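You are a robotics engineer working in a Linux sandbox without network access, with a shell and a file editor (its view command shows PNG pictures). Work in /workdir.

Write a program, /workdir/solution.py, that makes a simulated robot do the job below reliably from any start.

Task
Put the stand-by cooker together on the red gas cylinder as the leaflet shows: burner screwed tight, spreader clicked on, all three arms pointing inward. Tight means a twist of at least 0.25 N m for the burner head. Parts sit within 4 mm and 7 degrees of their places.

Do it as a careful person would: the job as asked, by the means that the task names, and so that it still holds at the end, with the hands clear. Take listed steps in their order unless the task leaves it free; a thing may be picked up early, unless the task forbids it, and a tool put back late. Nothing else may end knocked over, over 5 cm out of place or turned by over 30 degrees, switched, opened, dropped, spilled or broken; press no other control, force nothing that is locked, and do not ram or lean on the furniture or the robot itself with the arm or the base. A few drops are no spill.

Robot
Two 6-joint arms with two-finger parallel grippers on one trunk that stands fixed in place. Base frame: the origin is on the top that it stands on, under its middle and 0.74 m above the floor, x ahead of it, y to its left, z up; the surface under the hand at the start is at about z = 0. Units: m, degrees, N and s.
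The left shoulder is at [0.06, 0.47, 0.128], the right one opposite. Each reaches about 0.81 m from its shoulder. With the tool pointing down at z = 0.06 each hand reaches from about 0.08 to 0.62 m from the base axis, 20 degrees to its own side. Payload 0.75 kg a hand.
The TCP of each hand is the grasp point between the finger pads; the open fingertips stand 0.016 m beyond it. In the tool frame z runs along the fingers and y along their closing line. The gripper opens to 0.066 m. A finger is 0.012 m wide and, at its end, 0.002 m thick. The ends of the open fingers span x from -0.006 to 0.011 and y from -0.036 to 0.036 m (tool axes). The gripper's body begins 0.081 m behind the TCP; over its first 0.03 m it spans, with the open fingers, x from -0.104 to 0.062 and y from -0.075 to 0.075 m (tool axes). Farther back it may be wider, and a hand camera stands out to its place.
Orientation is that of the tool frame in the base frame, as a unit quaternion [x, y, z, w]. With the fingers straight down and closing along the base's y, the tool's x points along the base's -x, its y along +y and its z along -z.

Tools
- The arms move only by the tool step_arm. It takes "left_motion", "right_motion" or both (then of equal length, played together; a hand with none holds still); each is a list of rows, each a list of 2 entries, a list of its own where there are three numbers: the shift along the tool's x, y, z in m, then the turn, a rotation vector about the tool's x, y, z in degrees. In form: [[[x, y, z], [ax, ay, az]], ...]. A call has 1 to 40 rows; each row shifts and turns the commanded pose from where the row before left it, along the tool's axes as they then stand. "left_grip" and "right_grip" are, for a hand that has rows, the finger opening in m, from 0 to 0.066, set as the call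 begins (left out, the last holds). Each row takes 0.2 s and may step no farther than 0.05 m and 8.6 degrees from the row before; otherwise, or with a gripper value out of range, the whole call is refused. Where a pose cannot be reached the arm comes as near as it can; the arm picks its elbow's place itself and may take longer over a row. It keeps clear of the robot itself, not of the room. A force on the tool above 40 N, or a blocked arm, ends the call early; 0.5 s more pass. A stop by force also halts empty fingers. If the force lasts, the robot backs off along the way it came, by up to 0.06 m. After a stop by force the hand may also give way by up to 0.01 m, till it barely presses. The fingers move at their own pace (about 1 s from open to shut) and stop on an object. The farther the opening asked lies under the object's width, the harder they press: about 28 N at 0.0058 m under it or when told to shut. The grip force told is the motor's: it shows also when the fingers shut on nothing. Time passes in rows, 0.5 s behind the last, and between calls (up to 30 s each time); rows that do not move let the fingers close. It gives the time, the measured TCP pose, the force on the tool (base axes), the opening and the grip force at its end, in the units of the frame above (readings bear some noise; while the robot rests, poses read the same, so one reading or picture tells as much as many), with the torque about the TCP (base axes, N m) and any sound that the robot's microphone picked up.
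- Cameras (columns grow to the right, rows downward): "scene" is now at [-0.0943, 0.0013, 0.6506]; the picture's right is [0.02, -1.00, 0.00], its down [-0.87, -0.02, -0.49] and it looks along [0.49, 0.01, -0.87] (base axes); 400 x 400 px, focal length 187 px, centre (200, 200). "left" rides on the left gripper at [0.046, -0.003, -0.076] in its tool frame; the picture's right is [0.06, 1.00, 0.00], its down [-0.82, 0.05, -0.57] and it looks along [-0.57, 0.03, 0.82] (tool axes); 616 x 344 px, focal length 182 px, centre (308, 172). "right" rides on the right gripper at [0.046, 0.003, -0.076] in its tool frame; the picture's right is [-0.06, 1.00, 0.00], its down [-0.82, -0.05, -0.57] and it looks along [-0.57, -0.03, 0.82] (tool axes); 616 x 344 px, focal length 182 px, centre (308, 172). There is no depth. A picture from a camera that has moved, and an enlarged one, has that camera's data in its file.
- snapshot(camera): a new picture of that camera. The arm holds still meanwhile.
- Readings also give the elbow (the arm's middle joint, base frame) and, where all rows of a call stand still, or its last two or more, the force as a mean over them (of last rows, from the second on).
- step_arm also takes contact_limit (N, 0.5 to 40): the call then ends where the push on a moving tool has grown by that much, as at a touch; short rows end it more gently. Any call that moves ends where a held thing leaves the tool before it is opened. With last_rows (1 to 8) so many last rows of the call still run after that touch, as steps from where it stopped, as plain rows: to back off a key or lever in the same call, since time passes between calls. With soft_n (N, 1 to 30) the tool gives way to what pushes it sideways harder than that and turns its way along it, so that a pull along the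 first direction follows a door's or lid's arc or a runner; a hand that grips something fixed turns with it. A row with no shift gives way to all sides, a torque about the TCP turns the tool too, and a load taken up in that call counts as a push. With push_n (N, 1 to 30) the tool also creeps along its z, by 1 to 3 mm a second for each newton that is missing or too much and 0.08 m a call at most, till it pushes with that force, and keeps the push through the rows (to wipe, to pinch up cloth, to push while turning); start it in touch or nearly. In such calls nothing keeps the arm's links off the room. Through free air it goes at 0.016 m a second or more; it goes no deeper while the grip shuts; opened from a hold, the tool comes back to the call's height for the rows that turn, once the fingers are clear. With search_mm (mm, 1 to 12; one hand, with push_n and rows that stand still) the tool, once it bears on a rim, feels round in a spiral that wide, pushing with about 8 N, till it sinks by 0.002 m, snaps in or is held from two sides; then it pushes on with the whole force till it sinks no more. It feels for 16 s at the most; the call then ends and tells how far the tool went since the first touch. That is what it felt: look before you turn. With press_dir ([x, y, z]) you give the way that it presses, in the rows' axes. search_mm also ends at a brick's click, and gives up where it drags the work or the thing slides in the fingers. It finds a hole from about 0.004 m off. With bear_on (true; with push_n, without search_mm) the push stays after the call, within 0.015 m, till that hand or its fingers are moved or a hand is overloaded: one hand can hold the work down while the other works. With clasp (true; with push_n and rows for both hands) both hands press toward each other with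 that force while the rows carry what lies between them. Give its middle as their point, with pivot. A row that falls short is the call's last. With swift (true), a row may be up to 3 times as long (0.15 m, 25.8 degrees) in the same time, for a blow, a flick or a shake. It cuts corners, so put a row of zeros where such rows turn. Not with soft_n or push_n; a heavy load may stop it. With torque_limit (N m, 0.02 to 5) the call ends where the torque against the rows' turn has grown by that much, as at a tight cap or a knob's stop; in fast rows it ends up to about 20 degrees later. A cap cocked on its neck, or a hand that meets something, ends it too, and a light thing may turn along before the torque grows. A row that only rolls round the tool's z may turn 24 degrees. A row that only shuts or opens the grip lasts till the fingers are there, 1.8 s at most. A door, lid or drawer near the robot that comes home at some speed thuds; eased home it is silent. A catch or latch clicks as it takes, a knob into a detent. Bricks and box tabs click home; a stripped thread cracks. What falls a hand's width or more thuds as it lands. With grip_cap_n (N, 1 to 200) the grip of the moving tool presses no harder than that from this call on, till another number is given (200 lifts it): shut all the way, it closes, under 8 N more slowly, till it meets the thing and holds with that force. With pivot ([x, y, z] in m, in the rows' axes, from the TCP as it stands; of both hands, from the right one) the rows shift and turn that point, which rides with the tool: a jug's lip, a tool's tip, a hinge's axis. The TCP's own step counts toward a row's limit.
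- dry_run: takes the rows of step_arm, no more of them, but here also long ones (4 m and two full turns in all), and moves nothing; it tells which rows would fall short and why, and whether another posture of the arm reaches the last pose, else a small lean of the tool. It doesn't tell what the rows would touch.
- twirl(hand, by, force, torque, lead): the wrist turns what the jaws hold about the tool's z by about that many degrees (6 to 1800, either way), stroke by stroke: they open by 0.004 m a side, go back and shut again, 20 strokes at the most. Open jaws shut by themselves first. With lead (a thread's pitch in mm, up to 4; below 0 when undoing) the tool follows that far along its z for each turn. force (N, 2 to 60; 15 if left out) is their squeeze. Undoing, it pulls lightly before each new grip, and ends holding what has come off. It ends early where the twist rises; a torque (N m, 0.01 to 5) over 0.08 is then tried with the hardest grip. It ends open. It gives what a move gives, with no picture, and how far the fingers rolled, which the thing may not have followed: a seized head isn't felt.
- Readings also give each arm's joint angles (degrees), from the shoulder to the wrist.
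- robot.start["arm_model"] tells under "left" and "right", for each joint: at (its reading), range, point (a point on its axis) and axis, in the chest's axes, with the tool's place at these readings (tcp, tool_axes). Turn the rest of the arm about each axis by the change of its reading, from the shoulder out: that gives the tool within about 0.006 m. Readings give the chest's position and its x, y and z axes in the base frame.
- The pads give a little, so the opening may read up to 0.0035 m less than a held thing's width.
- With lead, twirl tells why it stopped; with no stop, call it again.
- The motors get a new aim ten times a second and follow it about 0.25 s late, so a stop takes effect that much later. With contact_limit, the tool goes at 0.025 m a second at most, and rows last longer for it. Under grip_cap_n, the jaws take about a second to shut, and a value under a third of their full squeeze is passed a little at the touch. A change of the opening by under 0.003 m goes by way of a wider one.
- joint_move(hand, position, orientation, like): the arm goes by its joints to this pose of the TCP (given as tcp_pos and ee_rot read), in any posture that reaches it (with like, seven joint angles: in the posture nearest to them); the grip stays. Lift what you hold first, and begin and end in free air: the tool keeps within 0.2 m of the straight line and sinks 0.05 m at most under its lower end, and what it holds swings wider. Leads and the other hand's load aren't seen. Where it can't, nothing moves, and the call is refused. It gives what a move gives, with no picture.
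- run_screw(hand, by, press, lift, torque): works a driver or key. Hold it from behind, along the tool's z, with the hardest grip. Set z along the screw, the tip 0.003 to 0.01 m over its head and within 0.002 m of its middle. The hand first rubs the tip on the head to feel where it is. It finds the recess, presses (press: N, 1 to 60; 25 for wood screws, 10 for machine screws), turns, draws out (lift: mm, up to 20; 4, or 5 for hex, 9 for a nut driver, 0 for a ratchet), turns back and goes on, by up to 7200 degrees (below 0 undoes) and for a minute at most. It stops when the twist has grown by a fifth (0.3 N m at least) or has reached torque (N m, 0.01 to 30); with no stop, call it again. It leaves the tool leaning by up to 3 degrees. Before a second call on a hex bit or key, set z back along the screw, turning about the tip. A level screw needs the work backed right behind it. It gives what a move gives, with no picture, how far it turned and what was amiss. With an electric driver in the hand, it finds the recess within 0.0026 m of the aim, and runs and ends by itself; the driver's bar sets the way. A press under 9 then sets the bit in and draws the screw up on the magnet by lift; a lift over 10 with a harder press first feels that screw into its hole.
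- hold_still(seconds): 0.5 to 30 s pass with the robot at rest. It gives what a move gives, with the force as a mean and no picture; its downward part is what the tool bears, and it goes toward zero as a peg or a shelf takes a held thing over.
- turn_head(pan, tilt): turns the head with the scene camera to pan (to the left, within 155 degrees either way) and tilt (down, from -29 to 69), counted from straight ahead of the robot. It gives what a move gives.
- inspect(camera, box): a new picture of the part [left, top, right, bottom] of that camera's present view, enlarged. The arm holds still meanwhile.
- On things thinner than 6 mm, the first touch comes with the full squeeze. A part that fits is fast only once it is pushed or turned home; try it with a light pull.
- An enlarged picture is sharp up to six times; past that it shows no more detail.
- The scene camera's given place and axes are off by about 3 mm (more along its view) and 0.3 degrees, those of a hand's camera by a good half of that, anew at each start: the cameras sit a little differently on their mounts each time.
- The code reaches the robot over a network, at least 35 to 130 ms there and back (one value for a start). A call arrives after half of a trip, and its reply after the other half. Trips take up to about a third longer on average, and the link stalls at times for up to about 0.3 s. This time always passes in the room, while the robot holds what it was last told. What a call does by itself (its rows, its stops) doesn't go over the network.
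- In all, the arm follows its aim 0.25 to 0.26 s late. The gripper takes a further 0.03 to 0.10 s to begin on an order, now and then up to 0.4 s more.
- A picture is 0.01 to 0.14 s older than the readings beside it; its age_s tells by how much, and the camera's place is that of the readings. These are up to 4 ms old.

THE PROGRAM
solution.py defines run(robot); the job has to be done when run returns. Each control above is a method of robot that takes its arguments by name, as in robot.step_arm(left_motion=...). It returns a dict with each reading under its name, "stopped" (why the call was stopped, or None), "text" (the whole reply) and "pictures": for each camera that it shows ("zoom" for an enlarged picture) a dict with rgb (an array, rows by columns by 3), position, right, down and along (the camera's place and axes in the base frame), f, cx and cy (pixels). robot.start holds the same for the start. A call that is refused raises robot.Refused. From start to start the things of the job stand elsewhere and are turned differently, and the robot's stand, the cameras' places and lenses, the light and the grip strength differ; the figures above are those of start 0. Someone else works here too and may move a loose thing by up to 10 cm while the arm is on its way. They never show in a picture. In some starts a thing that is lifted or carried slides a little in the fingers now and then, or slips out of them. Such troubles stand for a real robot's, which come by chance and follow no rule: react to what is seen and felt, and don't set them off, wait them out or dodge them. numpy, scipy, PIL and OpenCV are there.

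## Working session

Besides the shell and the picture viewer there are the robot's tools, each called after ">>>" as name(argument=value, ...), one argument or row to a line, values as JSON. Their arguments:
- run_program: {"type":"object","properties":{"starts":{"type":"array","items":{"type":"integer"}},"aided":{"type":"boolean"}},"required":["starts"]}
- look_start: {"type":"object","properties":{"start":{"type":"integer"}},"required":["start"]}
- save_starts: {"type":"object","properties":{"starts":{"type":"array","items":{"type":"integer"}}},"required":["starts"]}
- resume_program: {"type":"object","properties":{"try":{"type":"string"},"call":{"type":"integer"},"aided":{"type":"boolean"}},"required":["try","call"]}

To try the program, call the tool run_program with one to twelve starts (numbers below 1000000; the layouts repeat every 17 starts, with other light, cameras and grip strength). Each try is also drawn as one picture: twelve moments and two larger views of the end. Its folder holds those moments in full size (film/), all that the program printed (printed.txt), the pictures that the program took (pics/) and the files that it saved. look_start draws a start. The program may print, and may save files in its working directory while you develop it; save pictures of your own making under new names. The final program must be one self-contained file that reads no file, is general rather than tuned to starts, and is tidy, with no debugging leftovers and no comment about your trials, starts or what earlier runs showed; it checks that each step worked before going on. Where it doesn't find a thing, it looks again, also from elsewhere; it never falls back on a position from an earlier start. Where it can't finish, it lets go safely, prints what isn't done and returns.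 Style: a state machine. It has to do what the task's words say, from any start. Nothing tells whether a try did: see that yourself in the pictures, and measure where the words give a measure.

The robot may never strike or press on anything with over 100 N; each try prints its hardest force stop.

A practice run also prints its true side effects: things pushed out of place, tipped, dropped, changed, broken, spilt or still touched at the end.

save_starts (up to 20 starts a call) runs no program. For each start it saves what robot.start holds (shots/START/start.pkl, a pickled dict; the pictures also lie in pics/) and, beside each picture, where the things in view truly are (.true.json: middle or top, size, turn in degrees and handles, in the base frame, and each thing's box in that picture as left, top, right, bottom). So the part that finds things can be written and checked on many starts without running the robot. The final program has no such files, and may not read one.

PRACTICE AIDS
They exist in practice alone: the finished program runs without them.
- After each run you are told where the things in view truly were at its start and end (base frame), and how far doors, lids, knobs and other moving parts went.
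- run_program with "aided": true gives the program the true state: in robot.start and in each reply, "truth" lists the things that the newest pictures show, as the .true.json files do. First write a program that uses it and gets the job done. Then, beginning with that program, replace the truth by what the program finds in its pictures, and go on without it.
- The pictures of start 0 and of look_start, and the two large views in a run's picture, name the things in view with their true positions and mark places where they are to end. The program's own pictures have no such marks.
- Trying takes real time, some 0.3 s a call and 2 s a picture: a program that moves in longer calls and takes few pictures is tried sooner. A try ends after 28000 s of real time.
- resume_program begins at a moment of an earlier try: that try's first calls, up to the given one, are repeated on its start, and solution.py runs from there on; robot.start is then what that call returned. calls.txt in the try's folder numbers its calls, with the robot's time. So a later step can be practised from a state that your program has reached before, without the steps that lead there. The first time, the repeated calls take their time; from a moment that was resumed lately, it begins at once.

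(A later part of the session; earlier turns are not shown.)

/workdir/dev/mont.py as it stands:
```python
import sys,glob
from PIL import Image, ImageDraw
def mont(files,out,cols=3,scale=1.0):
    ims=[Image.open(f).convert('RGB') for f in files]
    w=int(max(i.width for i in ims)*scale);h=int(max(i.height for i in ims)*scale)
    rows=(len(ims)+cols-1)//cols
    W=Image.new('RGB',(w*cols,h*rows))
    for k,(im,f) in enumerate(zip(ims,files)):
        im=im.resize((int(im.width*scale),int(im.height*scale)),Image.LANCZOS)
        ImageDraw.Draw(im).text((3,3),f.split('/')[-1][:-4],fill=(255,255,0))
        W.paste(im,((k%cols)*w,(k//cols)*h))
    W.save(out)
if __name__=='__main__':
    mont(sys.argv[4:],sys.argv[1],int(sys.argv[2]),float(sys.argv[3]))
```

```bash
cd /workdir; cat dev/p40_fit.py; cat dev/xlog.py; cat dev/snap.py
```

```text
# ---------------------------------------------------------------------------- fitting shapes to pictures

class Body:
    """Something with an uncertain pose T in the frame of its parent; doubt is in mm and degrees."""

    def __init__(self, shape, T, doubt=None, parent=None):
        self.shape, self.parent = shape, parent
        self.expect(T, doubt)

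    def expect(self, T, doubt=None):
        self.T, self.prior = T.copy(), T.copy()
        self.doubt = None
        if doubt is not None:
            shifts, turns = (np.maximum(np.ones(3) * d, 1e-3) for d in doubt)
            self.doubt = np.r_[shifts * MM, turns * DEG]
        return self

    def place(self, T, parent=...):
        """Puts the body at a pose in the base frame, if told so with a new parent."""
        if parent is not ...:
            self.parent = parent
        self.expect(T if self.parent is None else inv(self.parent.world) @ T)

    @property
    def world(self):
        return self.T if self.parent is None else self.parent.world @ self.T

    @property
    def chain(self):
        return [self] + ([] if self.parent is None else self.parent.chain)

    @property
    def surprise(self):
        """The pose's departure from the expected one, in standard deviations."""
        D = inv(self.prior) @ self.T
        return np.r_[D[:3, 3], rotvec(D)] / self.doubt


def camera_pose(picture):
    T = pose(picture['position'])
    T[:3, :3] = Rotation.from_matrix(np.stack([picture[k] for k in ('right', 'down', 'along')], 1)).as_matrix()
    return T


def sample(image, pixels):
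    """The image's values at pixel positions of any shape."""
    flat = (pixels.reshape(-1, 2) - 0.5).astype(np.float32)
    padded = np.vstack([flat, np.zeros((-len(flat) % 256, 2), np.float32)]).reshape(-1, 256, 2)
    values = cv2.remap(image, padded, None, cv2.INTER_LINEAR, borderMode=cv2.BORDER_CONSTANT)
    return values.reshape(len(padded) * 256, -1)[:len(flat)].reshape(pixels.shape[:-1] + (-1,))


class View:
    """A picture, and the body that carried its camera."""

    def __init__(self, picture, carrier, mount):
        self.rgb, self.f = picture['rgb'], picture['f']
        self.centre = np.array([picture['cx'], picture['cy']])
        self.size = np.array(self.rgb.shape[1::-1])
        self.carrier, self.mount = carrier, mount
        self._slopes, self._tints = {}, {}

    @property
    def camera(self):
        return self.carrier.world @ self.mount

    def reduced(self, scale):
        rgb = cv2.resize(self.rgb, None, fx=scale, fy=scale, interpolation=cv2.INTER_AREA)
        cx, cy = self.centre * scale
        return View(dict(rgb=rgb, f=self.f * scale, cx=cx, cy=cy), self.carrier, self.mount)

    def pixels(self, local):
        return self.centre + self.f * local[..., :2] / np.maximum(local[..., 2:], 1e-3)

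    def project(self, points):
        return self.pixels(apply(inv(self.camera), points))

    def holds(self, pixels, border=3):
        return ((pixels > border) & (pixels < self.size - border)).all(-1)

    def contrast(self, pixels, normals, tones, blur=1.0):
        """How clear an edge with these normals is at these pixels: (0 to 1, steepness)."""
        if blur not in self._slopes:
            smooth = cv2.GaussianBlur(self.rgb.astype(np.float32), (0, 0), blur)
            self._slopes[blur] = (cv2.Sobel(smooth, -1, 1, 0, scale=blur / 8),
                                  cv2.Sobel(smooth, -1, 0, 1, scale=blur / 8),
                                  cv2.GaussianBlur(smooth.mean(2), (0, 0), 2 * blur))
        gx, gy, light = (sample(image, pixels) for image in self._slopes[blur])
        nx, ny = normals[..., :1].astype(np.float32), normals[..., 1:].astype(np.float32)
        across = gx * nx + gy * ny
        steep = np.sqrt(dot(across, across))
        along = gx * ny - gy * nx
        clear = np.maximum(steep - 1.5 * np.sqrt(dot(along, along)) - 0.4, 0) / (light[..., 0] + 30)
        agrees = np.clip(1 - 2 * dot(across, tones.astype(np.float32)) / (steep + 1e-6), 0.3, 1)
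        return agrees * clear / (clear + 0.03), steep

    def shows(self, local, bodies, border):
        """Which points, in the camera's frame, lie in the picture and behind none of some bodies."""
        seen = (local[:, 2] > 0.01) & self.holds(self.pixels(local), border)
        for body in bodies:
            if body.shape is not None and seen.any():
                seen[seen] = ~hidden(local[seen], apply(inv(self.camera) @ body.world, body.shape.triangles))
        return seen

    def outline(self, body, others=(), border=-40):
        """The rows of a body's outline that this camera sees, with other bodies in the way."""
        rows = body.shape.outline(apply(inv(body.world), self.camera[:3, 3]))
        return rows[self.shows(apply(inv(self.camera) @ body.world, rows[:, :3]), {body, *others}, border)]

    def bared(self, body, others):
        """The share of a body's outline that other bodies don't hide."""
        return len(self.outline(body, others)) / max(len(self.outline(body)), 1)

    def marks(self, T, rows):
        """Pixels, pixel normals and depths of outline rows when their body is at T."""
        T = inv(self.camera) @ T
        local = apply(T, rows[:, :3])
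        return self.pixels(local), unit((rows[:, 3:6] @ T[:3, :3].T)[:, :2]), local[:, 2]

    def edges_near(self, pixels, normals, tones, reach):
        """Up to four edges across each mark: their offsets along its normal and their clearness."""
        stride = max(1.0, reach / 12)
        offsets = np.arange(-np.ceil(reach / stride) - 1, np.ceil(reach / stride) + 2) * stride
        clear, steep = self.contrast(pixels[:, None] + offsets[:, None] * normals[:, None], normals[:, None],
                                     tones[:, None], 1.0 if stride < 1.6 else 2.0)
        before, here, after = steep[:, :-2], steep[:, 1:-1], steep[:, 2:]
        clear = clear[:, 1:-1] * (here > before) * (here >= after) * self.holds(pixels)[:, None]
        dark = (tones == DARK).all(1)
        if dark.any():  # a dark part's edge has grey on its inner side, which a shadow's edge has not
            within = pixels[dark, None] + (offsets[1:-1, None] - 2 - stride) * normals[dark, None]
            clear[dark] *= 0.15 + 0.85 * sample(self.tint(GREY_HUE), within)[..., 0]
        peaks = offsets[1:-1] + stride * np.clip((after - before) / (2 * (2 * here - before - after) + 1e-6), -1, 1)
        best = np.argsort(-clear * np.exp(-(peaks / reach) ** 2), axis=1)[:, :4]
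        return np.take_along_axis(peaks, best, 1), np.take_along_axis(clear, best, 1)

    def match(self, body, others=(), enough=50):
        """The share of a body's visible outline that lies on edges; too few marks count for less."""
        rows = self.outline(body, others)
        pixels, normals, depth = self.marks(body.world, rows)
        weights = rows[:, 9] * self.holds(pixels)
        if weights.sum() < 5:
            return 0.0
        width = np.hypot(0.9, 0.5 * MM * self.f / depth)[:, None]
        offsets, clear = self.edges_near(pixels, normals, rows[:, 6:9], max(3.0, 2 * width.max()))
        hits = (np.minimum(2 * clear, 1) * np.exp(-0.5 * (offsets / width) ** 2)).max(1)
        return hits @ weights / max(weights.sum(), enough)

    def tint(self, hue):
        """How well each pixel has a hue."""
        if hue not in self._tints:
            red, green, blue = np.moveaxis(np.log(cv2.GaussianBlur(self.rgb, (0, 0), 1).astype(np.float32) + 8), 2, 0)
            self._tints[hue] = np.prod([np.clip(0.5 + np.minimum(value - low, high - value) / 0.12, 0, 1)
                                        for value, (low, high) in zip((red - green, green - blue), hue)], axis=0)
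        return self._tints[hue]

    def cover(self, body, nearer_than=np.inf):
        """The pixels that a body covers."""
        mask, local = np.zeros(self.rgb.shape[:2], np.uint8), apply(inv(self.camera) @ body.world, body.shape.triangles)
        depths = local[:, :, 2]
        for triangle in self.pixels(local[(depths.min(1) > 0.005) & (depths.max(1) < nearer_than)]).astype(np.int32):
            cv2.fillConvexPoly(mask, triangle, 1)
        return mask

    def likeness(self, body, others=()):
        """The match of a body's outline, weighed by how its hue stands out from what is round it."""
        match = self.match(body, others)
        if not body.shape.hue or not match:
            return match
        depth = apply(inv(self.camera) @ body.world, body.shape.middle)[2]
        inside = self.cover(body)
        away = cv2.distanceTransform(1 - inside, cv2.DIST_L2, 3) * depth / self.f
        outside = ring = (away > 2 * MM) & (away < 10 * MM)
        for other in others:
            inside = inside & (1 - self.cover(other, depth))
            outside = outside & (1 - self.cover(other))
        tint = self.tint(body.shape.hue)
        within = (tint * inside).sum() / (inside.sum() + 20)
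        without = (tint * outside).sum() / (max(outside.sum(), 0.6 * ring.sum()) + 20)
        return match * (0.5 + 0.7 * min(within / 0.75, 1) - 0.4 * without)


def fit(sightings, others=(), spreads=(4, 2, 1, 0.5), trust=1.0):
    """Moves the uncertain bodies and camera carriers till outlines lie on edges.

    sightings are (view, body) pairs; spreads tell, round by round, how far off (mm) an edge may be."""
    involved = [b for view, body in sightings for b in body.chain + view.carrier.chain]
    free = [b for b in dict.fromkeys(involved) if b.doubt is not None]
    others = [*others, *(body for _, body in sightings)]
    for spread in spreads:
        found = []
        for view, body in sightings:
            rows = view.outline(body, others)
            if len(rows) < 5:
                continue
            pixels, normals, depth = view.marks(body.world, rows)
            scale = MM * view.f / depth
            width = np.hypot(0.8, spread * scale)
            offsets, clear = view.edges_near(pixels, normals, rows[:, 6:9], max(3.0, 2.5 * np.median(width)))
            targets, noise = dot(pixels, normals)[:, None] + offsets, np.hypot(1.0, 0.3 * scale)
            found.append((view, body, rows, normals, targets, clear, width, noise))
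        for _ in range(4):
            doubts = np.concatenate([b.doubt for b in free])
            H, g = np.diag(doubts ** -2.0), -np.concatenate([b.surprise for b in free]) / doubts
            for view, body, rows, normals, targets, clear, width, noise in found:
                C, points = view.camera, apply(body.world, rows[:, :3])
                local = apply(inv(C), points)
                misses = targets - dot(view.pixels(local), normals)[:, None]
                votes = clear * np.exp(-0.5 * (misses / width[:, None]) ** 2)
                votes /= votes.sum(1, keepdims=True) + 0.2
                slope = np.c_[normals, -dot(normals, local[:, :2]) / local[:, 2]] * view.f / local[:, 2:] @ C[:3, :3].T
                J = np.zeros((len(rows), len(g)))
                for k, b in enumerate(free):
                    sign = (b in body.chain) - (b in view.carrier.chain)
                    if sign:
                        W = b.world
                        moments = np.cross(points - W[:3, 3], slope)
                        J[:, 6 * k:6 * k + 6] = sign * np.c_[slope @ W[:3, :3], moments @ W[:3, :3]]
                weights = trust * rows[:, 9] / (noise * np.maximum(noise, width))
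                H += J.T @ (J * (weights * votes.sum(1))[:, None])
                g += J.T @ (weights * dot(votes, misses))
            step = np.linalg.solve(H, g).reshape(-1, 6)
            for b, d in zip(free, step):
                b.T = b.T @ pose(d[:3], d[3:])


# ---------------------------------------------------------------------------- searching in pictures

class Sieve:
    """A reduced picture's edges, sorted by their direction, for trying an outline at very many poses."""

    WAYS = 16

    def __init__(self, view, pixels_apart):
        self.view, self.maps = view.reduced(min(1.0, 2.0 / pixels_apart)), {}

    def _map(self, tone):
        if tone not in self.maps:
            pixels = np.moveaxis(np.indices(self.view.size), 0, -1) + 0.5
            ways = np.arange(self.WAYS) * 2 * np.pi / self.WAYS
            clear = np.array([self.view.contrast(pixels, np.array([np.cos(a), np.sin(a)]), np.array(tone))[0]
                              for a in ways])
            clutter = cv2.GaussianBlur(clear.mean(0), (0, 0), 4)
            self.maps[tone] = np.pad(clear - clutter, ((0, 0), (1, 1), (1, 1)))
        return self.maps[tone]

    def scores(self, T, rows, shifts, marks=80):
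        """How well outline rows lie on edges when their body, at T, is shifted by each of some shifts."""
        rows = rows[np.linspace(0, len(rows) - 1, min(marks, len(rows))).astype(int)]
        to_camera = inv(self.view.camera)
        normals = self.view.marks(T, rows)[1]
        ways = np.round(np.arctan2(normals[:, 1], normals[:, 0]) / (2 * np.pi) * self.WAYS).astype(int) % self.WAYS
        points, shifts = apply(to_camera @ T, rows[:, :3]), shifts @ to_camera[:3, :3].T
        scale = self.view.f / np.maximum(points[:, 2:] + shifts[:, 2], 0.01)
        u, v = (np.clip((points[:, k, None] + shifts[:, k]) * scale + self.view.centre[k] + 1,
                        0, self.view.size[k] + 1).astype(int) for k in (0, 1))
        total = sum(row[9] * self._map(tuple(row[6:9]))[ways[i], u[i], v[i]] for i, row in enumerate(rows))
        return total / rows[:, 9].sum()


def leaders(scores, places, apart, count):
    """Indices of the best scores whose places lie apart."""
    chosen, scores = [], np.array(scores)
    while len(chosen) < count and scores.max() > 0:
        chosen.append(scores.argmax())
        scores[np.linalg.norm(places - places[chosen[-1]], axis=1) < apart] = 0
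    return chosen


def grid(*ranges):
    """All combinations of values within +-reach at a step, for (reach, step) pairs."""
    values = [np.arange(-round(reach / step), round(reach / step) + 1) * step for reach, step in ranges]
    return np.stack(np.meshgrid(*values), -1).reshape(-1, len(ranges))


def sweep(view, shape, poses, shifts, step, doubt, others=(), count=6, level=False):
    """Tries a shape at some poses, each shifted by each of the shifts (a step apart).

    Gives the best few as (likeness, fitted body), the best first.
    With level, the doubt's mm are along the base's axes."""
    local = apply(inv(view.camera) @ pose(apply(poses[0], shape.middle)), shifts)
    wide = np.ptp(shifts, axis=0).max() > 0.2
    if wide:
        seen = view.shows(local, others, -10)
        shifts, local = shifts[seen], local[seen]
    if not len(shifts):
        return []
    depth = max(np.median(local[:, 2]), 0.06)
    sieve = Sieve(view, step * view.f / depth)
    scores = np.zeros((len(poses), len(shifts)))
    cells = np.round(wide * (shifts - shifts.mean(0)) / (0.4 * depth))
    cells = np.unique(cells, axis=0, return_inverse=True)[1].ravel()
    for cell in range(cells.max() + 1):
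        middle = shifts[cells == cell].mean(0)
        for k, T in enumerate(poses):
            rows = view.outline(Body(shape, pose(middle) @ T), () if wide else others, -400 if wide else -40)
            if len(rows) > 10:
                scores[k, cells == cell] = sieve.scores(pose(middle) @ T, rows, shifts[cells == cell] - middle)
    if shape.hue and wide:
        tint = cv2.GaussianBlur(sieve.view.tint(shape.hue), (0, 0), 0.01 * sieve.view.f / depth)
        scores *= 0.4 + sample(tint, sieve.view.pixels(local))[:, 0]
    k, i = np.unravel_index(np.argsort(-scores, axis=None)[:4000], scores.shape)
    tips = shape.middle + np.diag(shape.corners.max(0) - shape.middle)
    marks = np.array([apply(T, tips) for T in poses])[k] + shifts[i, None]
    results = []
    for j in leaders(scores[k, i], marks.reshape(len(k), -1), 5 * step, count):
        T = pose(shifts[i[j]]) @ poses[k[j]]
        body = Body(shape, T, (np.sqrt(np.square(doubt[0]) @ T[:3, :3] ** 2), doubt[1]) if level else doubt)
        fit([(view, body)], others, (0.7 * step / MM, 0.4 * step / MM, 0.2 * step / MM))
        results.append((view.likeness(body, others), body))
    return sorted(results, key=lambda result: -result[0])


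def orient(view, body, others=(), reach=8.0):
    """Finds how a hand's camera is truly turned, to within reach degrees, from a body that it sees."""
    hand, C, rows = view.carrier, view.camera, view.outline(body, others)
    if len(rows) < 20:
        return 0.0
    sight = C @ aligning(UP, apply(inv(C) @ body.world, rows[:, :3].mean(0)))
    swings = grid((reach, 0.8), (reach, 0.8), (0.6 * reach, 1.6))
    turned = [sight @ pose(rotvec=swing * DEG) @ inv(sight) for swing in swings]
    sieve = Sieve(view, 0.8 * DEG * view.f)
    scores = [sieve.scores(T @ body.world, rows, np.zeros((1, 3)))[0] for T in turned]
    start, doubt, body.doubt, results = hand.T, body.doubt, None, []
    for i in leaders(scores, swings * [1, 1, 0.5], 1.6, 4):
        hand.T = inv(turned[i]) @ start
        fit([(view, body)], others, (5, 3, 2, 1.5, 1, 0.5))
        results.append((view.match(body, others), hand.T))
    body.doubt = doubt
    score, hand.T = max(results, key=lambda result: result[0], default=(0.0, start))
    return score


# ======== dev logging (not part of the final program)
import pickle, time, traceback, functools
np.set_printoptions(precision=1, suppress=True, linewidth=200)
LOG = None
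JOB = [None]
NCALL = [0]
def log(*a):
    global LOG
    if LOG is None: LOG = open('log.txt', 'w')
    print(*a, file=LOG, flush=True)
def v6(T): return np.r_[T[:3, 3] / MM, rotvec(T) / DEG]
NV = [0]
def show(view, bodies, name=''):
    im = cv2.resize(view.rgb, None, fx=1.3, fy=1.3, interpolation=cv2.INTER_CUBIC)
    for i, b in enumerate(bodies):
        rows = view.outline(b, [*bodies, view.carrier])
        for p in view.marks(b.world, rows)[0]:
            q = p * 1.3 - 0.5
            if np.abs(q).max() < 1e4: cv2.circle(im, (int(q[0] * 16), int(q[1] * 16)), 13, [(0, 255, 0), (0, 255, 255), (255, 0, 255), (255, 255, 0)][i % 4], -1, cv2.LINE_AA, 4)
    NV[0] += 1
    cv2.imwrite(f'v{NV[0]:03d}_{name.replace(" ", "")}.jpg', im[..., ::-1], [cv2.IMWRITE_JPEG_QUALITY, 85])
    return f'v{NV[0]:03d}'
def snap(view, name):
    sc = JOB[0].scene
    tag = show(view, [t for t in sc.things if t.located or t.parent is not None and t.parent.parent is None and not isinstance(t.parent, Thing)], name)
    pickle.dump(dict(rgb=cv2.imencode('.png', view.rgb)[1], f=view.f, c=view.centre, carrier=view.carrier.world, mount=view.mount, width=JOB[0].hand.value('width'),
                     things=[(t.world, t.located, sc.things.index(t.parent) if t.parent in sc.things else None if t.parent is None else 'hand') for t in sc.things],
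                     grasp=JOB[0].move and JOB[0].move.grasp), open(f'{tag}.pkl', 'wb'))
    return tag
def patch(cls, name):
    def deco(f):
        old = getattr(cls, name)
        @functools.wraps(old)
        def new(self, *a, **k): return f(old, self, *a, **k)
        setattr(cls, name, new)
    return deco
class Counting:
    def __init__(self, robot): self._r = robot
    def __getattr__(self, n):
        f = getattr(self._r, n)
        if n in ('start', 'Refused') or not callable(f): return f
        def g(**k):
            NCALL[0] += 1
            r = f(**k)
            if 'truth' in r:
                for t in r['truth']: TRUTH[t['name']] = t
            return r
        return g
TRUTH = {}
@patch(Hand, 'call')
def _(old, h, control, **k):
    r = old(h, control, **k)
    extra = [l for l in h.reply['text'].split('\n') if 'heard' in l or 'push' in l or 'felt' in l]
    opts = {a: b for a, b in k.items() if a in ('contact_limit', 'torque_limit', 'push_n') or 'grip' in a}
    log(f"      #{NCALL[0]} {h.name[0]} {control[:4]}{len(k.get(h.name + '_motion', []))} {opts or ''} t={h.reply['t']:.0f} p={h.pose[:3, 3] / MM} F={np.array(h.value('ft_force'))} tw={h.twist:.2f} r={h.joints[5]:.1f} w={h.value('width') / MM:.1f} {(r or '')[:200]} {extra or ''}")
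    return r
@patch(Hand, 'glide')
def _(old, h, route, *a, **k):
    q0 = h.joints; r = old(h, route, *a, **k)
    f = lambda v: ' '.join(f'{x:.2f}' for x in v)
    last = route[-2] if len(route) > 1 else q0
    log(f"        J {h.name[0]} {int(bool(r))} {int(bool(JOB[0].scene.held))} q {f(h.joints)} went {f(route[-1] - last)} lag {f(h.linkage.inverse(h.aim) - h.joints)} err {f(h.joints - route[-1])} mm {(h.pose - h.pose_at(route[-1]))[:3, 3] / MM}")
    return r
@patch(Hand, 'dip')
def _(old, h, point, depth):
    q0, p0, s = h.joints, apply(h.pose, point), h.slopes(point)[1]; old(h, point, depth); d = apply(h.pose, point) - p0
    f = lambda v: ' '.join(f'{x:.2f}' for x in v)
    log(f"        DIP {h.name[0]} asked {depth / MM:.1f} got {-d[2] / MM:.1f} aside {(d - s / s[2] * d[2])[:2] / MM} dq {f(h.joints - q0)} lag {f(h.linkage.inverse(h.aim) - h.joints)}")
@patch(Job, 'align')
def _(old, job, spot):
    log('  ALIGN', np.array(spot) / MM); old(job, spot)
for _n in 'survey calibrate search choose pick lift lay carry mate lower click release check screw wind tighten press finish recover give_up'.split():
    if hasattr(Job, _n):
        @patch(Job, _n)
        def _(old, job, *a, n=_n):
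            m = job.move
            log(f"== {n} #{NCALL[0]} t={max(h.reply['t'] for h in job.hands):.0f} real={time.time() - T0[0]:.0f}" + (f" {m.hand.name} {m.part.name} grasp{v6(m.grasp)} place{m.place is not None and v6(m.place)}" if n in ('pick', 'mate', 'press') else ''))
            try: return old(job, *a)
            except Exception as e:
                log('!!', n, repr(e) if isinstance(e, Setback) else traceback.format_exc()); raise
@patch(Scene, 'spot')
def _(old, sc, thing, camera, views):
    r = old(sc, thing, camera, views); log('  spot', thing.name, r, v6(thing.world)); return r
_sweep = sweep
def sweep(view, shape, poses, shifts, step, *a, **k):
    t = time.time(); r = _sweep(view, shape, poses, shifts, step, *a, **k)
    log(f'     sweep {len(poses)}x{len(shifts)} {time.time() - t:.1f}s', [(round(float(m), 2), (b.T[:3, 3] / MM).round().tolist()) for m, b in r[:3]]); LASTVIEW[0] = view
    return r
LASTVIEW = [None]
_orient = orient
def orient(view, body, *a, **k):
    T = view.carrier.T; r = _orient(view, body, *a, **k); log('   orient', round(r, 2), v6(inv(T) @ view.carrier.T), show(view, [body, view.carrier], 'orient')); return r
@patch(Hand, 'calibrate')
def _(old, h, looks, body):
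    r = old(h, looks, body); log('  calibrated', h.name, round(r, 1), h.trim, 'mount', v6(h.mount @ inv(h.read_mount))); return r
@patch(Scene, 'sight')
def _(old, sc, hand, thing, *a, **k):
    T = thing.world
    try: return old(sc, hand, thing, *a, **k)
    finally: log('  sight', thing.name, v6(thing.world), 'moved', (thing.world - T)[:3, 3] / MM, snap(LASTVIEW[0], 'sight_' + thing.name))
@patch(Scene, 'refine')
def _(old, sc, views, doubts, *a, **k):
    before = [t.T for t in doubts]; r = old(sc, views, doubts, *a, **k)
    log('  refine', [f'{t.name[:4]} {v6(inv(B) @ t.T)}' for t, B in zip(doubts, before)], ' '.join(f'{t.name.split()[-1][:2]}{m * 100:.0f}' for t, m in r.items() if m), snap(views[-1], 'refine')); return r
LIKES = []
@patch(View, 'likeness')
def _(old, v, *a, **k):
    r = old(v, *a, **k); LIKES.append(r); return r
@patch(Scene, 'seek')
def _(old, sc, *a, **k):
    LIKES.clear(); r = old(sc, *a, **k)
    if r != LIKES[0]: log('  JUMP', a[1].name, 'stay', round(LIKES[0], 2), 'to', round(r, 2))
    return r
@patch(Scene, 'gauge')
def _(old, sc, view, part, grasp):
    T = part.T @ grasp; r = old(sc, view, part, grasp); log('  gauge', round(r, 2), v6(T), '->', v6(part.T @ grasp), snap(view, 'gauge')); return r
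@patch(Scene, 'fathom')
def _(old, sc, view, part, place):
    r = old(sc, view, part, place); log('  fathom', round(r, 2), v6(inv(place) @ part.T), snap(view, 'fathom')); return r
@patch(Scene, 'hoisted')
def _(old, sc, view, height):
    r = old(sc, view, height); log('  hoisted', r); return r
@patch(Scene, 'sheathed')
def _(old, sc, view, arm):
    r = old(sc, view, arm); log('  sheathed', r); return r
@patch(Scene, 'swivel')
def _(old, sc, view):
    T = sc.cylinder.T; old(sc, view); d = v6(inv(T) @ sc.cylinder.T)
    if abs(d[5]) > 0.01: log('  SWIVEL', d)
@patch(Scene, 'recall')
def _(old, sc, part, camera):
    r = old(sc, part, camera); log('  recall', part.name, r); return r
@patch(Job, 'look')
def _(old, job):
    r = old(job); log('  LOOK', r / MM, 'tilt', v6(inv(job.scene.cylinder.world @ job.move.place) @ job.move.part.world)[3:]); return r
T0 = [0]
def run(robot):
    robot = Counting(robot)
    if 'RESUME' in globals():
        robot.start = dict(robot.start, pictures={c: robot.snapshot(camera=c)['pictures'][c] for c in ('left', 'right')})
        if 'arm_model' not in robot.start: robot.start['arm_model'] = pickle.load(open('/workdir/shots/15/start.pkl', 'rb'))['arm_model']
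    T0[0] = time.time(); JOB[0] = job = Job(robot)
    for name in globals().get('RESUME', lambda t: ())(robot.start['t']):
        part = getattr(job.scene, name); part.parent = job.scene.cylinder; part.expect(shift(z=part.seat), part.play); job.scene.mounted.append(part)
        job.scene.tight |= name == 'head'
    try: job.run()
    except Exception: log(traceback.format_exc()); print('CRASH', traceback.format_exc()[-300:])
    finally: log('END', job.undone, dict(job.setbacks), f'real={time.time() - T0[0]:.0f} calls={NCALL[0]}')
from all import *
import glob as _gl
def loadsnap(run,k):
    d=pickle.load(open(_gl.glob(f'/workdir/runs/{run}*/v{k:03d}.pkl')[0],'rb'))
    hb=Body(make_fingers(d['width']),d['carrier']); sc=Scene()
    v=View(dict(rgb=cv2.imdecode(d['rgb'],1),f=d['f'],cx=d['c'][0],cy=d['c'][1]),hb,d['mount'])
    for t,(W,loc,par) in zip(sc.things,d['things']):
        t.place(W,hb if par=='hand' else None if par is None else sc.things[par]); t.known=loc and par is None
    return sc,v,d
def crop(v,point,half,out=400,bodies=(),others=()):
    c=v.project(np.array([point]))[0]; r=half*v.f/apply(inv(v.camera),point)[2]; k=out/(2*r)
    M=np.array([[k,0,out/2-k*(c[0]-.5)-.5],[0,k,out/2-k*(c[1]-.5)-.5]]); im=cv2.warpAffine(v.rgb,M,(out,out),flags=cv2.INTER_CUBIC)
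    im=np.clip((im/255.)**.75*255,0,255).astype(np.uint8)
    for i,b in enumerate(bodies):
        for p in v.marks(b.world,v.outline(b,[*bodies,*others,v.carrier]))[0]:
            q=(p-c)*k+out/2-.5
            if np.abs(q).max()<1e4: cv2.circle(im,(int(q[0]*16),int(q[1]*16)),18,[(0,255,0),(0,255,255),(255,0,255),(255,255,0)][i%4],-1,cv2.LINE_AA,4)
    return im
def v6(T): return np.r_[T[:3,3]/MM,rotvec(T)/DEG].round(1)
```

```bash
cd /workdir/runs/044_start351/pics; python3 ../../../dev/mont.py /tmp/g.png 4 0.62 089_scene.png 090_zoom.png 091_zoom.png 099_zoom.png 100_zoom.png 102_zoom.png 103_zoom.png 104_zoom.png 105_zoom.png 106_zoom.png 107_zoom.png 108_zoom.png 110_zoom.png 111_zoom.png 112_zoom.png 113_zoom.png 114_zoom.png 115_zoom.png 118_zoom.png 148_zoom.png 181_zoom.png 211_zoom.png 083_zoom.png; python3 -c "
from PIL import Image; print(Image.open('/tmp/g.png').size)"
```

```text
(1524, 1488)
```

View /tmp/g.png

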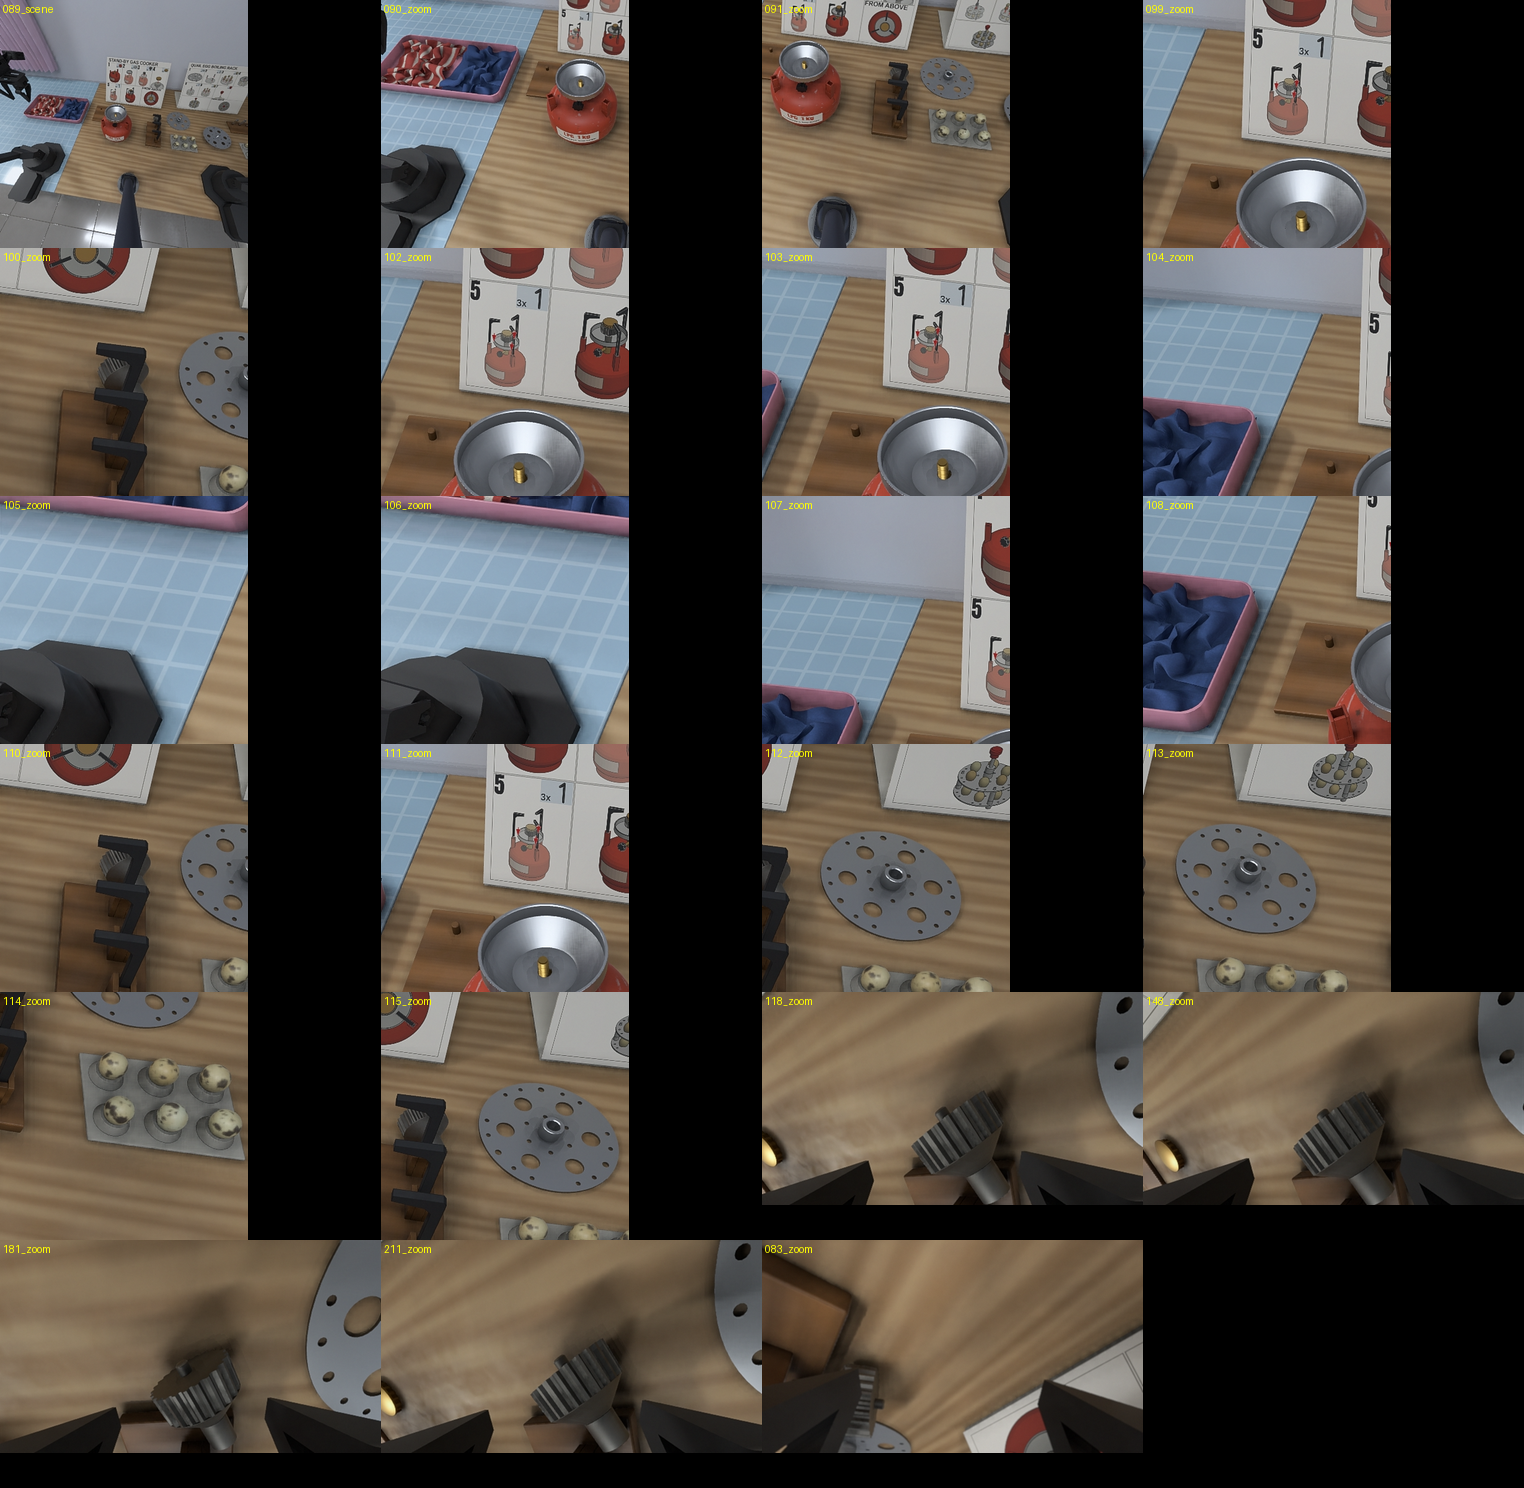

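```bash
cd /workdir; cat dev/p60_hand.py; cat dev/all.py dev/util.py | head -60; cat runs/044_start351/pics/118_zoom.json; grep -n "HUE" dev/p20_shape.py
```

```text
# ---------------------------------------------------------------------------- the hands

class Setback(Exception):
    """A step did not go as it should; remedy names the state that deals with it."""

    remedy = 'recover'


def zoom_box(pixels, size, margin=6):
    """The part of a picture, of the picture's proportions, that takes in these pixels."""
    low, high = np.clip(pixels.min(0) - margin, 0, size), np.clip(pixels.max(0) + margin, 0, size)
    span = size * np.clip(((high - low) / size).max(), 1 / 6, 1)
    corner = np.clip((low + high - span) / 2, 0, size - span)
    return [int(round(v)) for v in (*corner, *(corner + span))]


class HeadCamera:
    """The camera on the pole."""

    def __init__(self, robot):
        self.robot, self.body, self.whole = robot, Body(Shape(), np.eye(4)), None

    def face(self, pan, tilt):
        self.robot.turn_head(pan=pan, tilt=tilt)
        self.body.place(np.eye(4))
        picture = self.robot.snapshot(camera='scene')['pictures']['scene']
        self.whole = View(picture, self.body, camera_pose(picture))

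    def correct(self, thing):
        """Shifts the camera along its view, with a thing that it has found, till that stands on the table."""
        along = self.whole.camera[:3, 2]
        change = pose(-along * thing.T[2, 3] / along[2])
        self.body.place(change @ self.body.T)
        thing.place(change @ thing.T)

    def view(self, points):
        box = zoom_box(self.whole.project(points), self.whole.size)
        picture = self.robot.inspect(camera='scene', box=box)['pictures']['zoom']
        return View(picture, self.body, camera_pose(picture))


class Hand:
    """One arm with its gripper and camera.  Poses are true ones; joint angles are as they are read."""

    TRIM_DOUBT = np.array([1.5, 1.0, 1.0, 2.5, 2.0, 3.5, 1.0, 1.0, 2.0, 8.0, 8.0, 1.5])
    PARK = np.array([5.0, -37, 102, 0, 114, 5])
    STRETCHED = 24  # the least bend of the elbow
    STUCK = 0.06  # a joint isn't asked to move by fewer degrees
    LAGS = np.array([[-0.1, -1.7, -0.75, -0.25, -0.3, -0.2],  # each joint's aim less its reading, going down
                     [0.2, -0.4, 0.3, 0.25, 0.3, 0.2]])  # and going up
    LAG_DOUBT = np.array([0.3, 1.0, 0.7, 0.5, 0.5, 0.4])

    def __init__(self, robot, name):
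        self.robot, self.name, self.reply = robot, name, robot.start
        self.linkage = Linkage(robot.start['arm_model'][name], robot.start['chest position'])
        self.trim = np.zeros(12)  # joint offsets (degrees), shifts of tool and base (mm)
        self.lags = self.LAGS.copy()
        self.aim, self.adrift, self.parked, self.snapped = self.reading, True, False, False
        self.picture = robot.start['pictures'][name]
        self.mount = self.read_mount = inv(self.reading) @ camera_pose(self.picture)
        self.body = Body(None, self.pose)

    def value(self, key):
        return self.reply[f'{self.name}_{key}']

    @property
    def reading(self):
        return pose(self.value('tcp_pos'), Rotation.from_quat(self.value('ee_rot')).as_rotvec())

    @property
    def joints(self):
        return self.linkage.inverse(self.reading)

    @property
    def pose(self):
        return self.pose_at(self.joints)

    @property
    def twist(self):
        """The torque with which the wrist turns what it holds."""
        return -np.dot(self.value('moment'), self.pose[:3, 2])

    def pose_at(self, q, trim=None):
        trim = self.trim if trim is None else trim
        return pose(trim[9:] * MM) @ self.linkage.forward(q + trim[:6]) @ pose(trim[6:9] * MM)

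    def joints_for(self, T):
        return self.linkage.inverse(pose(-self.trim[9:] * MM) @ T @ pose(-self.trim[6:9] * MM)) - self.trim[:6]

    def joints_near(self, T):
        """Joint angles for a tool pose; if that lies too far out, the tool leans about its TCP till it is in reach."""
        axis = unit(np.cross(T[:3, 2], T[:3, 3] - self.linkage.shoulder))
        q = self.joints_for(np.array([about(T[:3, 3], pose(rotvec=axis * a * DEG)) @ T for a in np.arange(0, 25, 0.5)]))
        return q[np.argmax(np.minimum(q[:, 2], self.STRETCHED))]

    def balls_at(self, q, balls):
        """Where the forearm and some balls that ride on the tool are, for rows of joint angles."""
        elbow, wrist, T = self.linkage.links(q + self.trim[:6])
        riders = (balls[:, :3] + self.trim[6:9] * MM) @ np.swapaxes(T[..., :3, :3], -1, -2) + T[..., None, :3, 3]
        forearm = wrist[..., None, :] + np.linspace(0.12, 1, 7)[:, None] * (elbow - wrist)[..., None, :]
        centres = np.concatenate([riders, forearm], -2) + self.trim[9:] * MM
        radii = np.broadcast_to(np.r_[balls[:, 3], np.full(7, 0.036)][:, None], centres.shape[:-1] + (1,))
        return np.concatenate([centres, radii], -1)

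    # ---- seeing

    def view(self, points=None):
        """A new picture, enlarged round the points if some are given."""
        if points is None:
            picture = self.robot.snapshot(camera=self.name)['pictures'][self.name]
        else:
            whole = View(self.picture, self.body, self.mount)
            box = zoom_box(whole.project(points), whole.size)
            picture = self.robot.inspect(camera=self.name, box=box)['pictures']['zoom']
        self.body.shape = make_fingers(self.value('width'))
        return View(picture, self.body, self.mount)

    def calibrate(self, looks, body):
        """Learns how the hand truly stands from (view, joint angles) pairs that show a body and the open fingers.

        Gives the worst miss (mm) that remains."""
        fingers = Body(self.body.shape, np.eye(4), (2, 0.1))
        for view, _ in looks:
            view.carrier, view.mount = Body(None, np.eye(4)), self.read_mount
        fit([(view, fingers) for view, _ in looks], spreads=(3, 2, 1.5, 1, 0.5, 0.3))
        self.mount = inv(fingers.T) @ self.read_mount
        fixes, centre, self.trim = [], apply(body.T, body.shape.middle), 0 * self.trim

        def misses(trim, pairs):
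            errors = [self.pose_at(q, trim) @ inv(T) for q, T in pairs]
            return np.ravel([np.r_[(apply(E, centre) - centre) / MM, rotvec(E) / DEG / 0.3] for E in errors])

        def solve(pairs):
            trim = least_squares(lambda t: np.r_[t / self.TRIM_DOUBT, misses(t, pairs)], self.trim).x
            return np.abs(misses(trim, pairs)).max(), trim

        for view, q in looks:
            view.carrier, view.mount = Body(fingers.shape, self.pose_at(q), (10, 4)), self.mount
            if orient(view, body, [view.carrier]) > 0.45:
                fixes.append((q, view.carrier.T))
                self.trim = solve(fixes)[1]
        miss, trim = solve(fixes) if len(fixes) > 2 else (np.inf, 0 * self.trim)
        if miss > 3 and len(fixes) > 3:
            miss, trim = min(map(solve, itertools.combinations(fixes, 3)), key=lambda result: result[0])
        self.trim = trim
        self.body.T = self.pose
        return miss

    # ---- moving

    def call(self, control, **arguments):
        self.reply = getattr(self.robot, control)(**arguments)
        self.body.T = self.pose
        self.snapped |= bool(re.search('heard.*(snap|click)', self.reply['text']))
        return self.reply['stopped']

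    def play(self, aims, grip=None, **options):
        """Commands these poses, a row each; tells why the arm stopped early, if it did."""
        rows = []
        for T in aims:
            count = int(max(np.array(gap(self.aim, T)) / (0.048, 8.4))) + 1
            for k in range(count):
                D = inv(self.aim) @ between(self.aim, T, 1 / (count - k))
                step, swing = D[:3, 3].round(4), (rotvec(D) / DEG).round(2)  # the robot takes no finer steps
                rows.append([step.tolist(), swing.tolist()])
                self.aim = self.aim @ pose(step, swing * DEG)
        if grip is not None:
            options[f'{self.name}_grip'] = grip
        for first in range(0, len(rows), 40):
            stopped = self.call('step_arm', **{f'{self.name}_motion': rows[first:first + 40]}, **options)
            if stopped or 'push_n' in options:
                self.aim, self.adrift = self.led(self.joints) if stopped else self.reading, True
                return stopped
        return None

    def rest(self, rows=3, **options):
        return self.play([self.aim] * rows, **options)

    def grip(self, width):
        self.rest(1, grip=width)
        return self.value('width')

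    def resync(self):
        """Sets the commanded pose outright, as it isn't known exactly after a touch."""
        self.call('joint_move', hand=self.name, like=list(self.value('joint angles')),
                  position=self.aim[:3, 3].tolist(),
                  orientation=Rotation.from_matrix(self.aim[:3, :3]).as_quat().tolist())
        self.adrift = False

    def load(self, q):
        """By how much each joint's lag is to be scaled: the shoulder's grows with the reach."""
        reach = np.linalg.norm((self.linkage.links(q)[1] - self.linkage.shoulder)[:2])
        return np.array([1, max(reach / 0.4, 0.3), 1, 1, 1, 1])

    def led(self, q, way=0):
        """The aim that takes the joints to some angles, each coming down (-1), up (1) or from either side."""
        return self.linkage.forward(q + self.load(q) * (self.lags.mean(0) + way * (self.lags[1] - self.lags[0]) / 2))

    def glide(self, route, stride, pause=1, learn=False, **options):
        """Moves evenly along joint waypoints, leading each joint by the lag that its friction causes."""
        before = self.joints
        route = np.array([before, *route])
        fine = np.vstack([before, *(np.linspace(a, b, 21)[1:] for a, b in zip(route, route[1:]))])
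        tools = self.linkage.forward(fine)
        turned = Rotation.from_matrix(np.swapaxes(tools[:-1, :3, :3], 1, 2) @ tools[1:, :3, :3]).magnitude() / DEG
        shifted = np.linalg.norm(np.diff(tools[:, :3, 3], axis=0), axis=1)
        effort = np.r_[0, np.cumsum(np.maximum(shifted / stride, turned / 7.0) + 1e-9)]
        count = int(np.ceil(effort[-1])) + 1
        paces = np.cumsum(np.r_[0.5, np.ones(count - 2), 0.5]) * effort[-1] / (count - 1)
        aims, stuck, way = [], before, np.zeros(6)
        for q in np.array([np.interp(paces, effort, column) for column in fine.T]).T:
            moves = np.abs(q - stuck) > self.STUCK
            way, stuck = np.where(moves, np.sign(q - stuck), way), np.where(moves, q, stuck)
            aims.append(self.led(q, way))
        self.parked = False
        stopped = self.play(aims + aims[-1:] * pause, **options)
        if learn and not stopped:
            after, goal = self.joints, route[-1]
            for j in np.nonzero(way)[0]:
                side, moved = int(way[j] > 0), abs(after[j] - before[j]) > 0.05
                change = goal[j] - after[j] if moved else way[j] * np.clip(abs(goal[j] - after[j]), 0.12, 0.4)
                self.lags[side, j] += 0.5 * change
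            self.lags = np.clip(self.lags, self.LAGS - self.LAG_DOUBT, self.LAGS + self.LAG_DOUBT)
        return stopped

    def follow(self, route, stride=0.035, pause=3, **options):
        stopped = self.glide(route, stride, pause, learn=True, **options)
        if stopped:
            raise Setback(f'the {self.name} hand was stopped: {stopped}')

    def trace(self, poses):
        """Joint waypoints through some poses, as far as the joints' limits allow."""
        q = np.unwrap([self.joints, *map(self.joints_near, poses)], period=360, axis=0)[1:]
        return np.clip(q, *(self.linkage.limits + [3, -3]).T)

    def straight(self, T):
        return self.trace([between(self.pose, T, share) for share in (0.25, 0.5, 0.75, 1)])

    def line(self, T, stride=0.008):
        self.follow(self.straight(T), stride)
        if gap(self.pose, T)[0] > 0.014:
            raise Setback(f'the {self.name} hand is held up')

    def slopes(self, point):
        """How far a degree of each joint moves a point of the tool."""
        q = self.joints
        return (self.pose_at(q + 0.1 * np.eye(6)) - self.pose_at(q))[:, :3] @ np.r_[point, 1] / 0.1

    def centre(self, point, target, within, tries=6):
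        """Brings a point of the tool over a target, mostly by the joints that stick the least."""
        for _ in range(tries):
            miss = target - apply(self.pose, point)
            level = abs(miss[2]) < 1.5 * MM
            if level and np.linalg.norm(miss[:2]) < within:
                return
            ease, axes = ([1, 0, 0.1, 0.8, 1.5, 0], 2) if level else ([1, 0.5, 0.1, 0.8, 1.5, 0], 3)
            change = ease * (np.linalg.pinv(self.slopes(point).T[:axes] * ease, 0.02) @ miss[:axes])
            self.follow([self.joints + change], 0.004, pause=2)

    def dip(self, point, depth):
        """Lowers a point of the tool by the shoulder alone, so that no other joint breaks loose."""
        first = self.linkage.inverse(self.aim)
        last = first.copy()
        last[1] = self.joints[1] - depth / self.slopes(point)[1, 2] + self.lags[1, 1] * self.load(first)[1]
        stopped = self.play(self.linkage.forward(np.vstack([np.linspace(first, last, 6)[1:], last, last])))
        if stopped:
            raise Setback(f'the {self.name} hand was stopped: {stopped}')


import sys; sys.path.insert(0,'/workdir/dev')
from util import *
from util import grid as gridpic
import glob as _g
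for _f in sorted(_g.glob('/workdir/dev/p[0-9]*_*.py')): exec(compile(open(_f).read(),_f,'exec'))
def readpose(r, h):
    T = np.eye(4); T[:3, :3] = Rotation.from_quat(r[h + '_ee_rot']).as_matrix(); T[:3, 3] = r[h + '_tcp_pos']; return T
def start(n): return pickle.load(open(f'/workdir/shots/{n}/start.pkl','rb'))
def tune(make,D,keys,S,sweeps=4,delta=0.5,others=lambda v:(),spreads=(1,.5)):
    for it in range(sweeps):
        for v,b,w in S: b.shape=make(D,b)
        for v,b,w in S: fit([(v,b)],others(v),spreads=spreads)
        def sc(D):
            t=0;n=0
            for v,b,w in S:
                b.shape=make(D,b); rows=v.outline(b,others(v)); px,nr,dp=v.marks(b.world,rows)
                o,c=v.edges_near(px,nr,rows[:,6:9],4.)
                wt=rows[:,9]*v.holds(px)
                t+=w*((c*np.exp(-.5*(o/np.hypot(.8,.3*MM*v.f/dp)[:,None])**2)).max(1)@wt)/wt.sum(); n+=w
            return t/n
        s0=sc(D)
        for k in keys:
            d=delta
            a,c=sc({**D,k:D[k]-d}),sc({**D,k:D[k]+d})
            den=a+c-2*s0
            x=np.clip((a-c)/(2*den),-2,2) if den<0 else 2*np.sign(c-a)
            s1=sc({**D,k:D[k]+x*d})
            if s1>s0: D[k]+=x*d; s0=s1
        print(round(s0,4),{k:round(float(D[k]),2) for k in keys},flush=True)
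    for v,b,w in S: b.shape=make(D,b)
import json, numpy as np, cv2, glob, pickle
from PIL import Image
np.set_printoptions(precision=4, suppress=True, linewidth=170)
def load(path):
    path = path[:-4] if path.endswith('.png') else path
    d = json.load(open(path + '.json'))
    p = {k: (np.array(v, float) if isinstance(v, list) else v) for k, v in d.items()}
    p['rgb'] = np.array(Image.open(path + '.png').convert('RGB'))
    return p
def grid(path, box, k, out='/tmp/g.png', step=10):
    im = np.array(Image.open(path).convert('RGB'))
    x0, y0, x1, y1 = box
    c = cv2.resize(im[y0:y1, x0:x1], None, fx=k, fy=k, interpolation=cv2.INTER_CUBIC)
    c = np.clip((c / 255.) ** 0.75 * 255, 0, 255).astype(np.uint8)
    for x in range(x0 - x0 % step + step, x1, step):
        cv2.line(c, ((x - x0) * k, 0), ((x - x0) * k, 6), (0, 255, 255), 1)
        if x % (2 * step) == 0: cv2.putText(c, str(x), ((x - x0) * k - 10, 18), 0, 0.35, (0, 255, 255))
    for y in range(y0 - y0 % step + step, y1, step):
        cv2.line(c, (0, (y - y0) * k), (6, (y - y0) * k), (0, 255, 255), 1)
        if y % (2 * step) == 0: cv2.putText(c, str(y), (8, (y - y0) * k + 4), 0, 0.35, (0, 255, 255))
    if out: Image.fromarray(c).save(out)
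    return c
def draw(view, bodies, others=(), k=2, crop=True, pad=25, size=None):
    im = view.rgb
    pts = []
    for i, b in enumerate(bodies):
        rows = view.outline(b, list(others) + list(bodies))
        pts.append(view.marks(b.world, rows)[0])
    allp = np.vstack(pts); allp = allp[view.holds(allp, 0)]
    x0, y0, x1, y1 = 0, 0, im.shape[1], im.shape[0]
{"position": [0.4537, -0.2199, 0.1486], "right": [-0.4127, -0.794, -0.4462], "down": [-0.7875, 0.0648, 0.613], "along": [-0.4578, 0.6043, -0.652], "f": 364.8, "cx": 297.0, "cy": 345.1, "age_s": 0.022}6:GREY_HUE, BRASS_HUE = ((-0.2, 0.25), (-0.15, 0.19)), ((0.0, 0.5), (0.45, 2.0))
```

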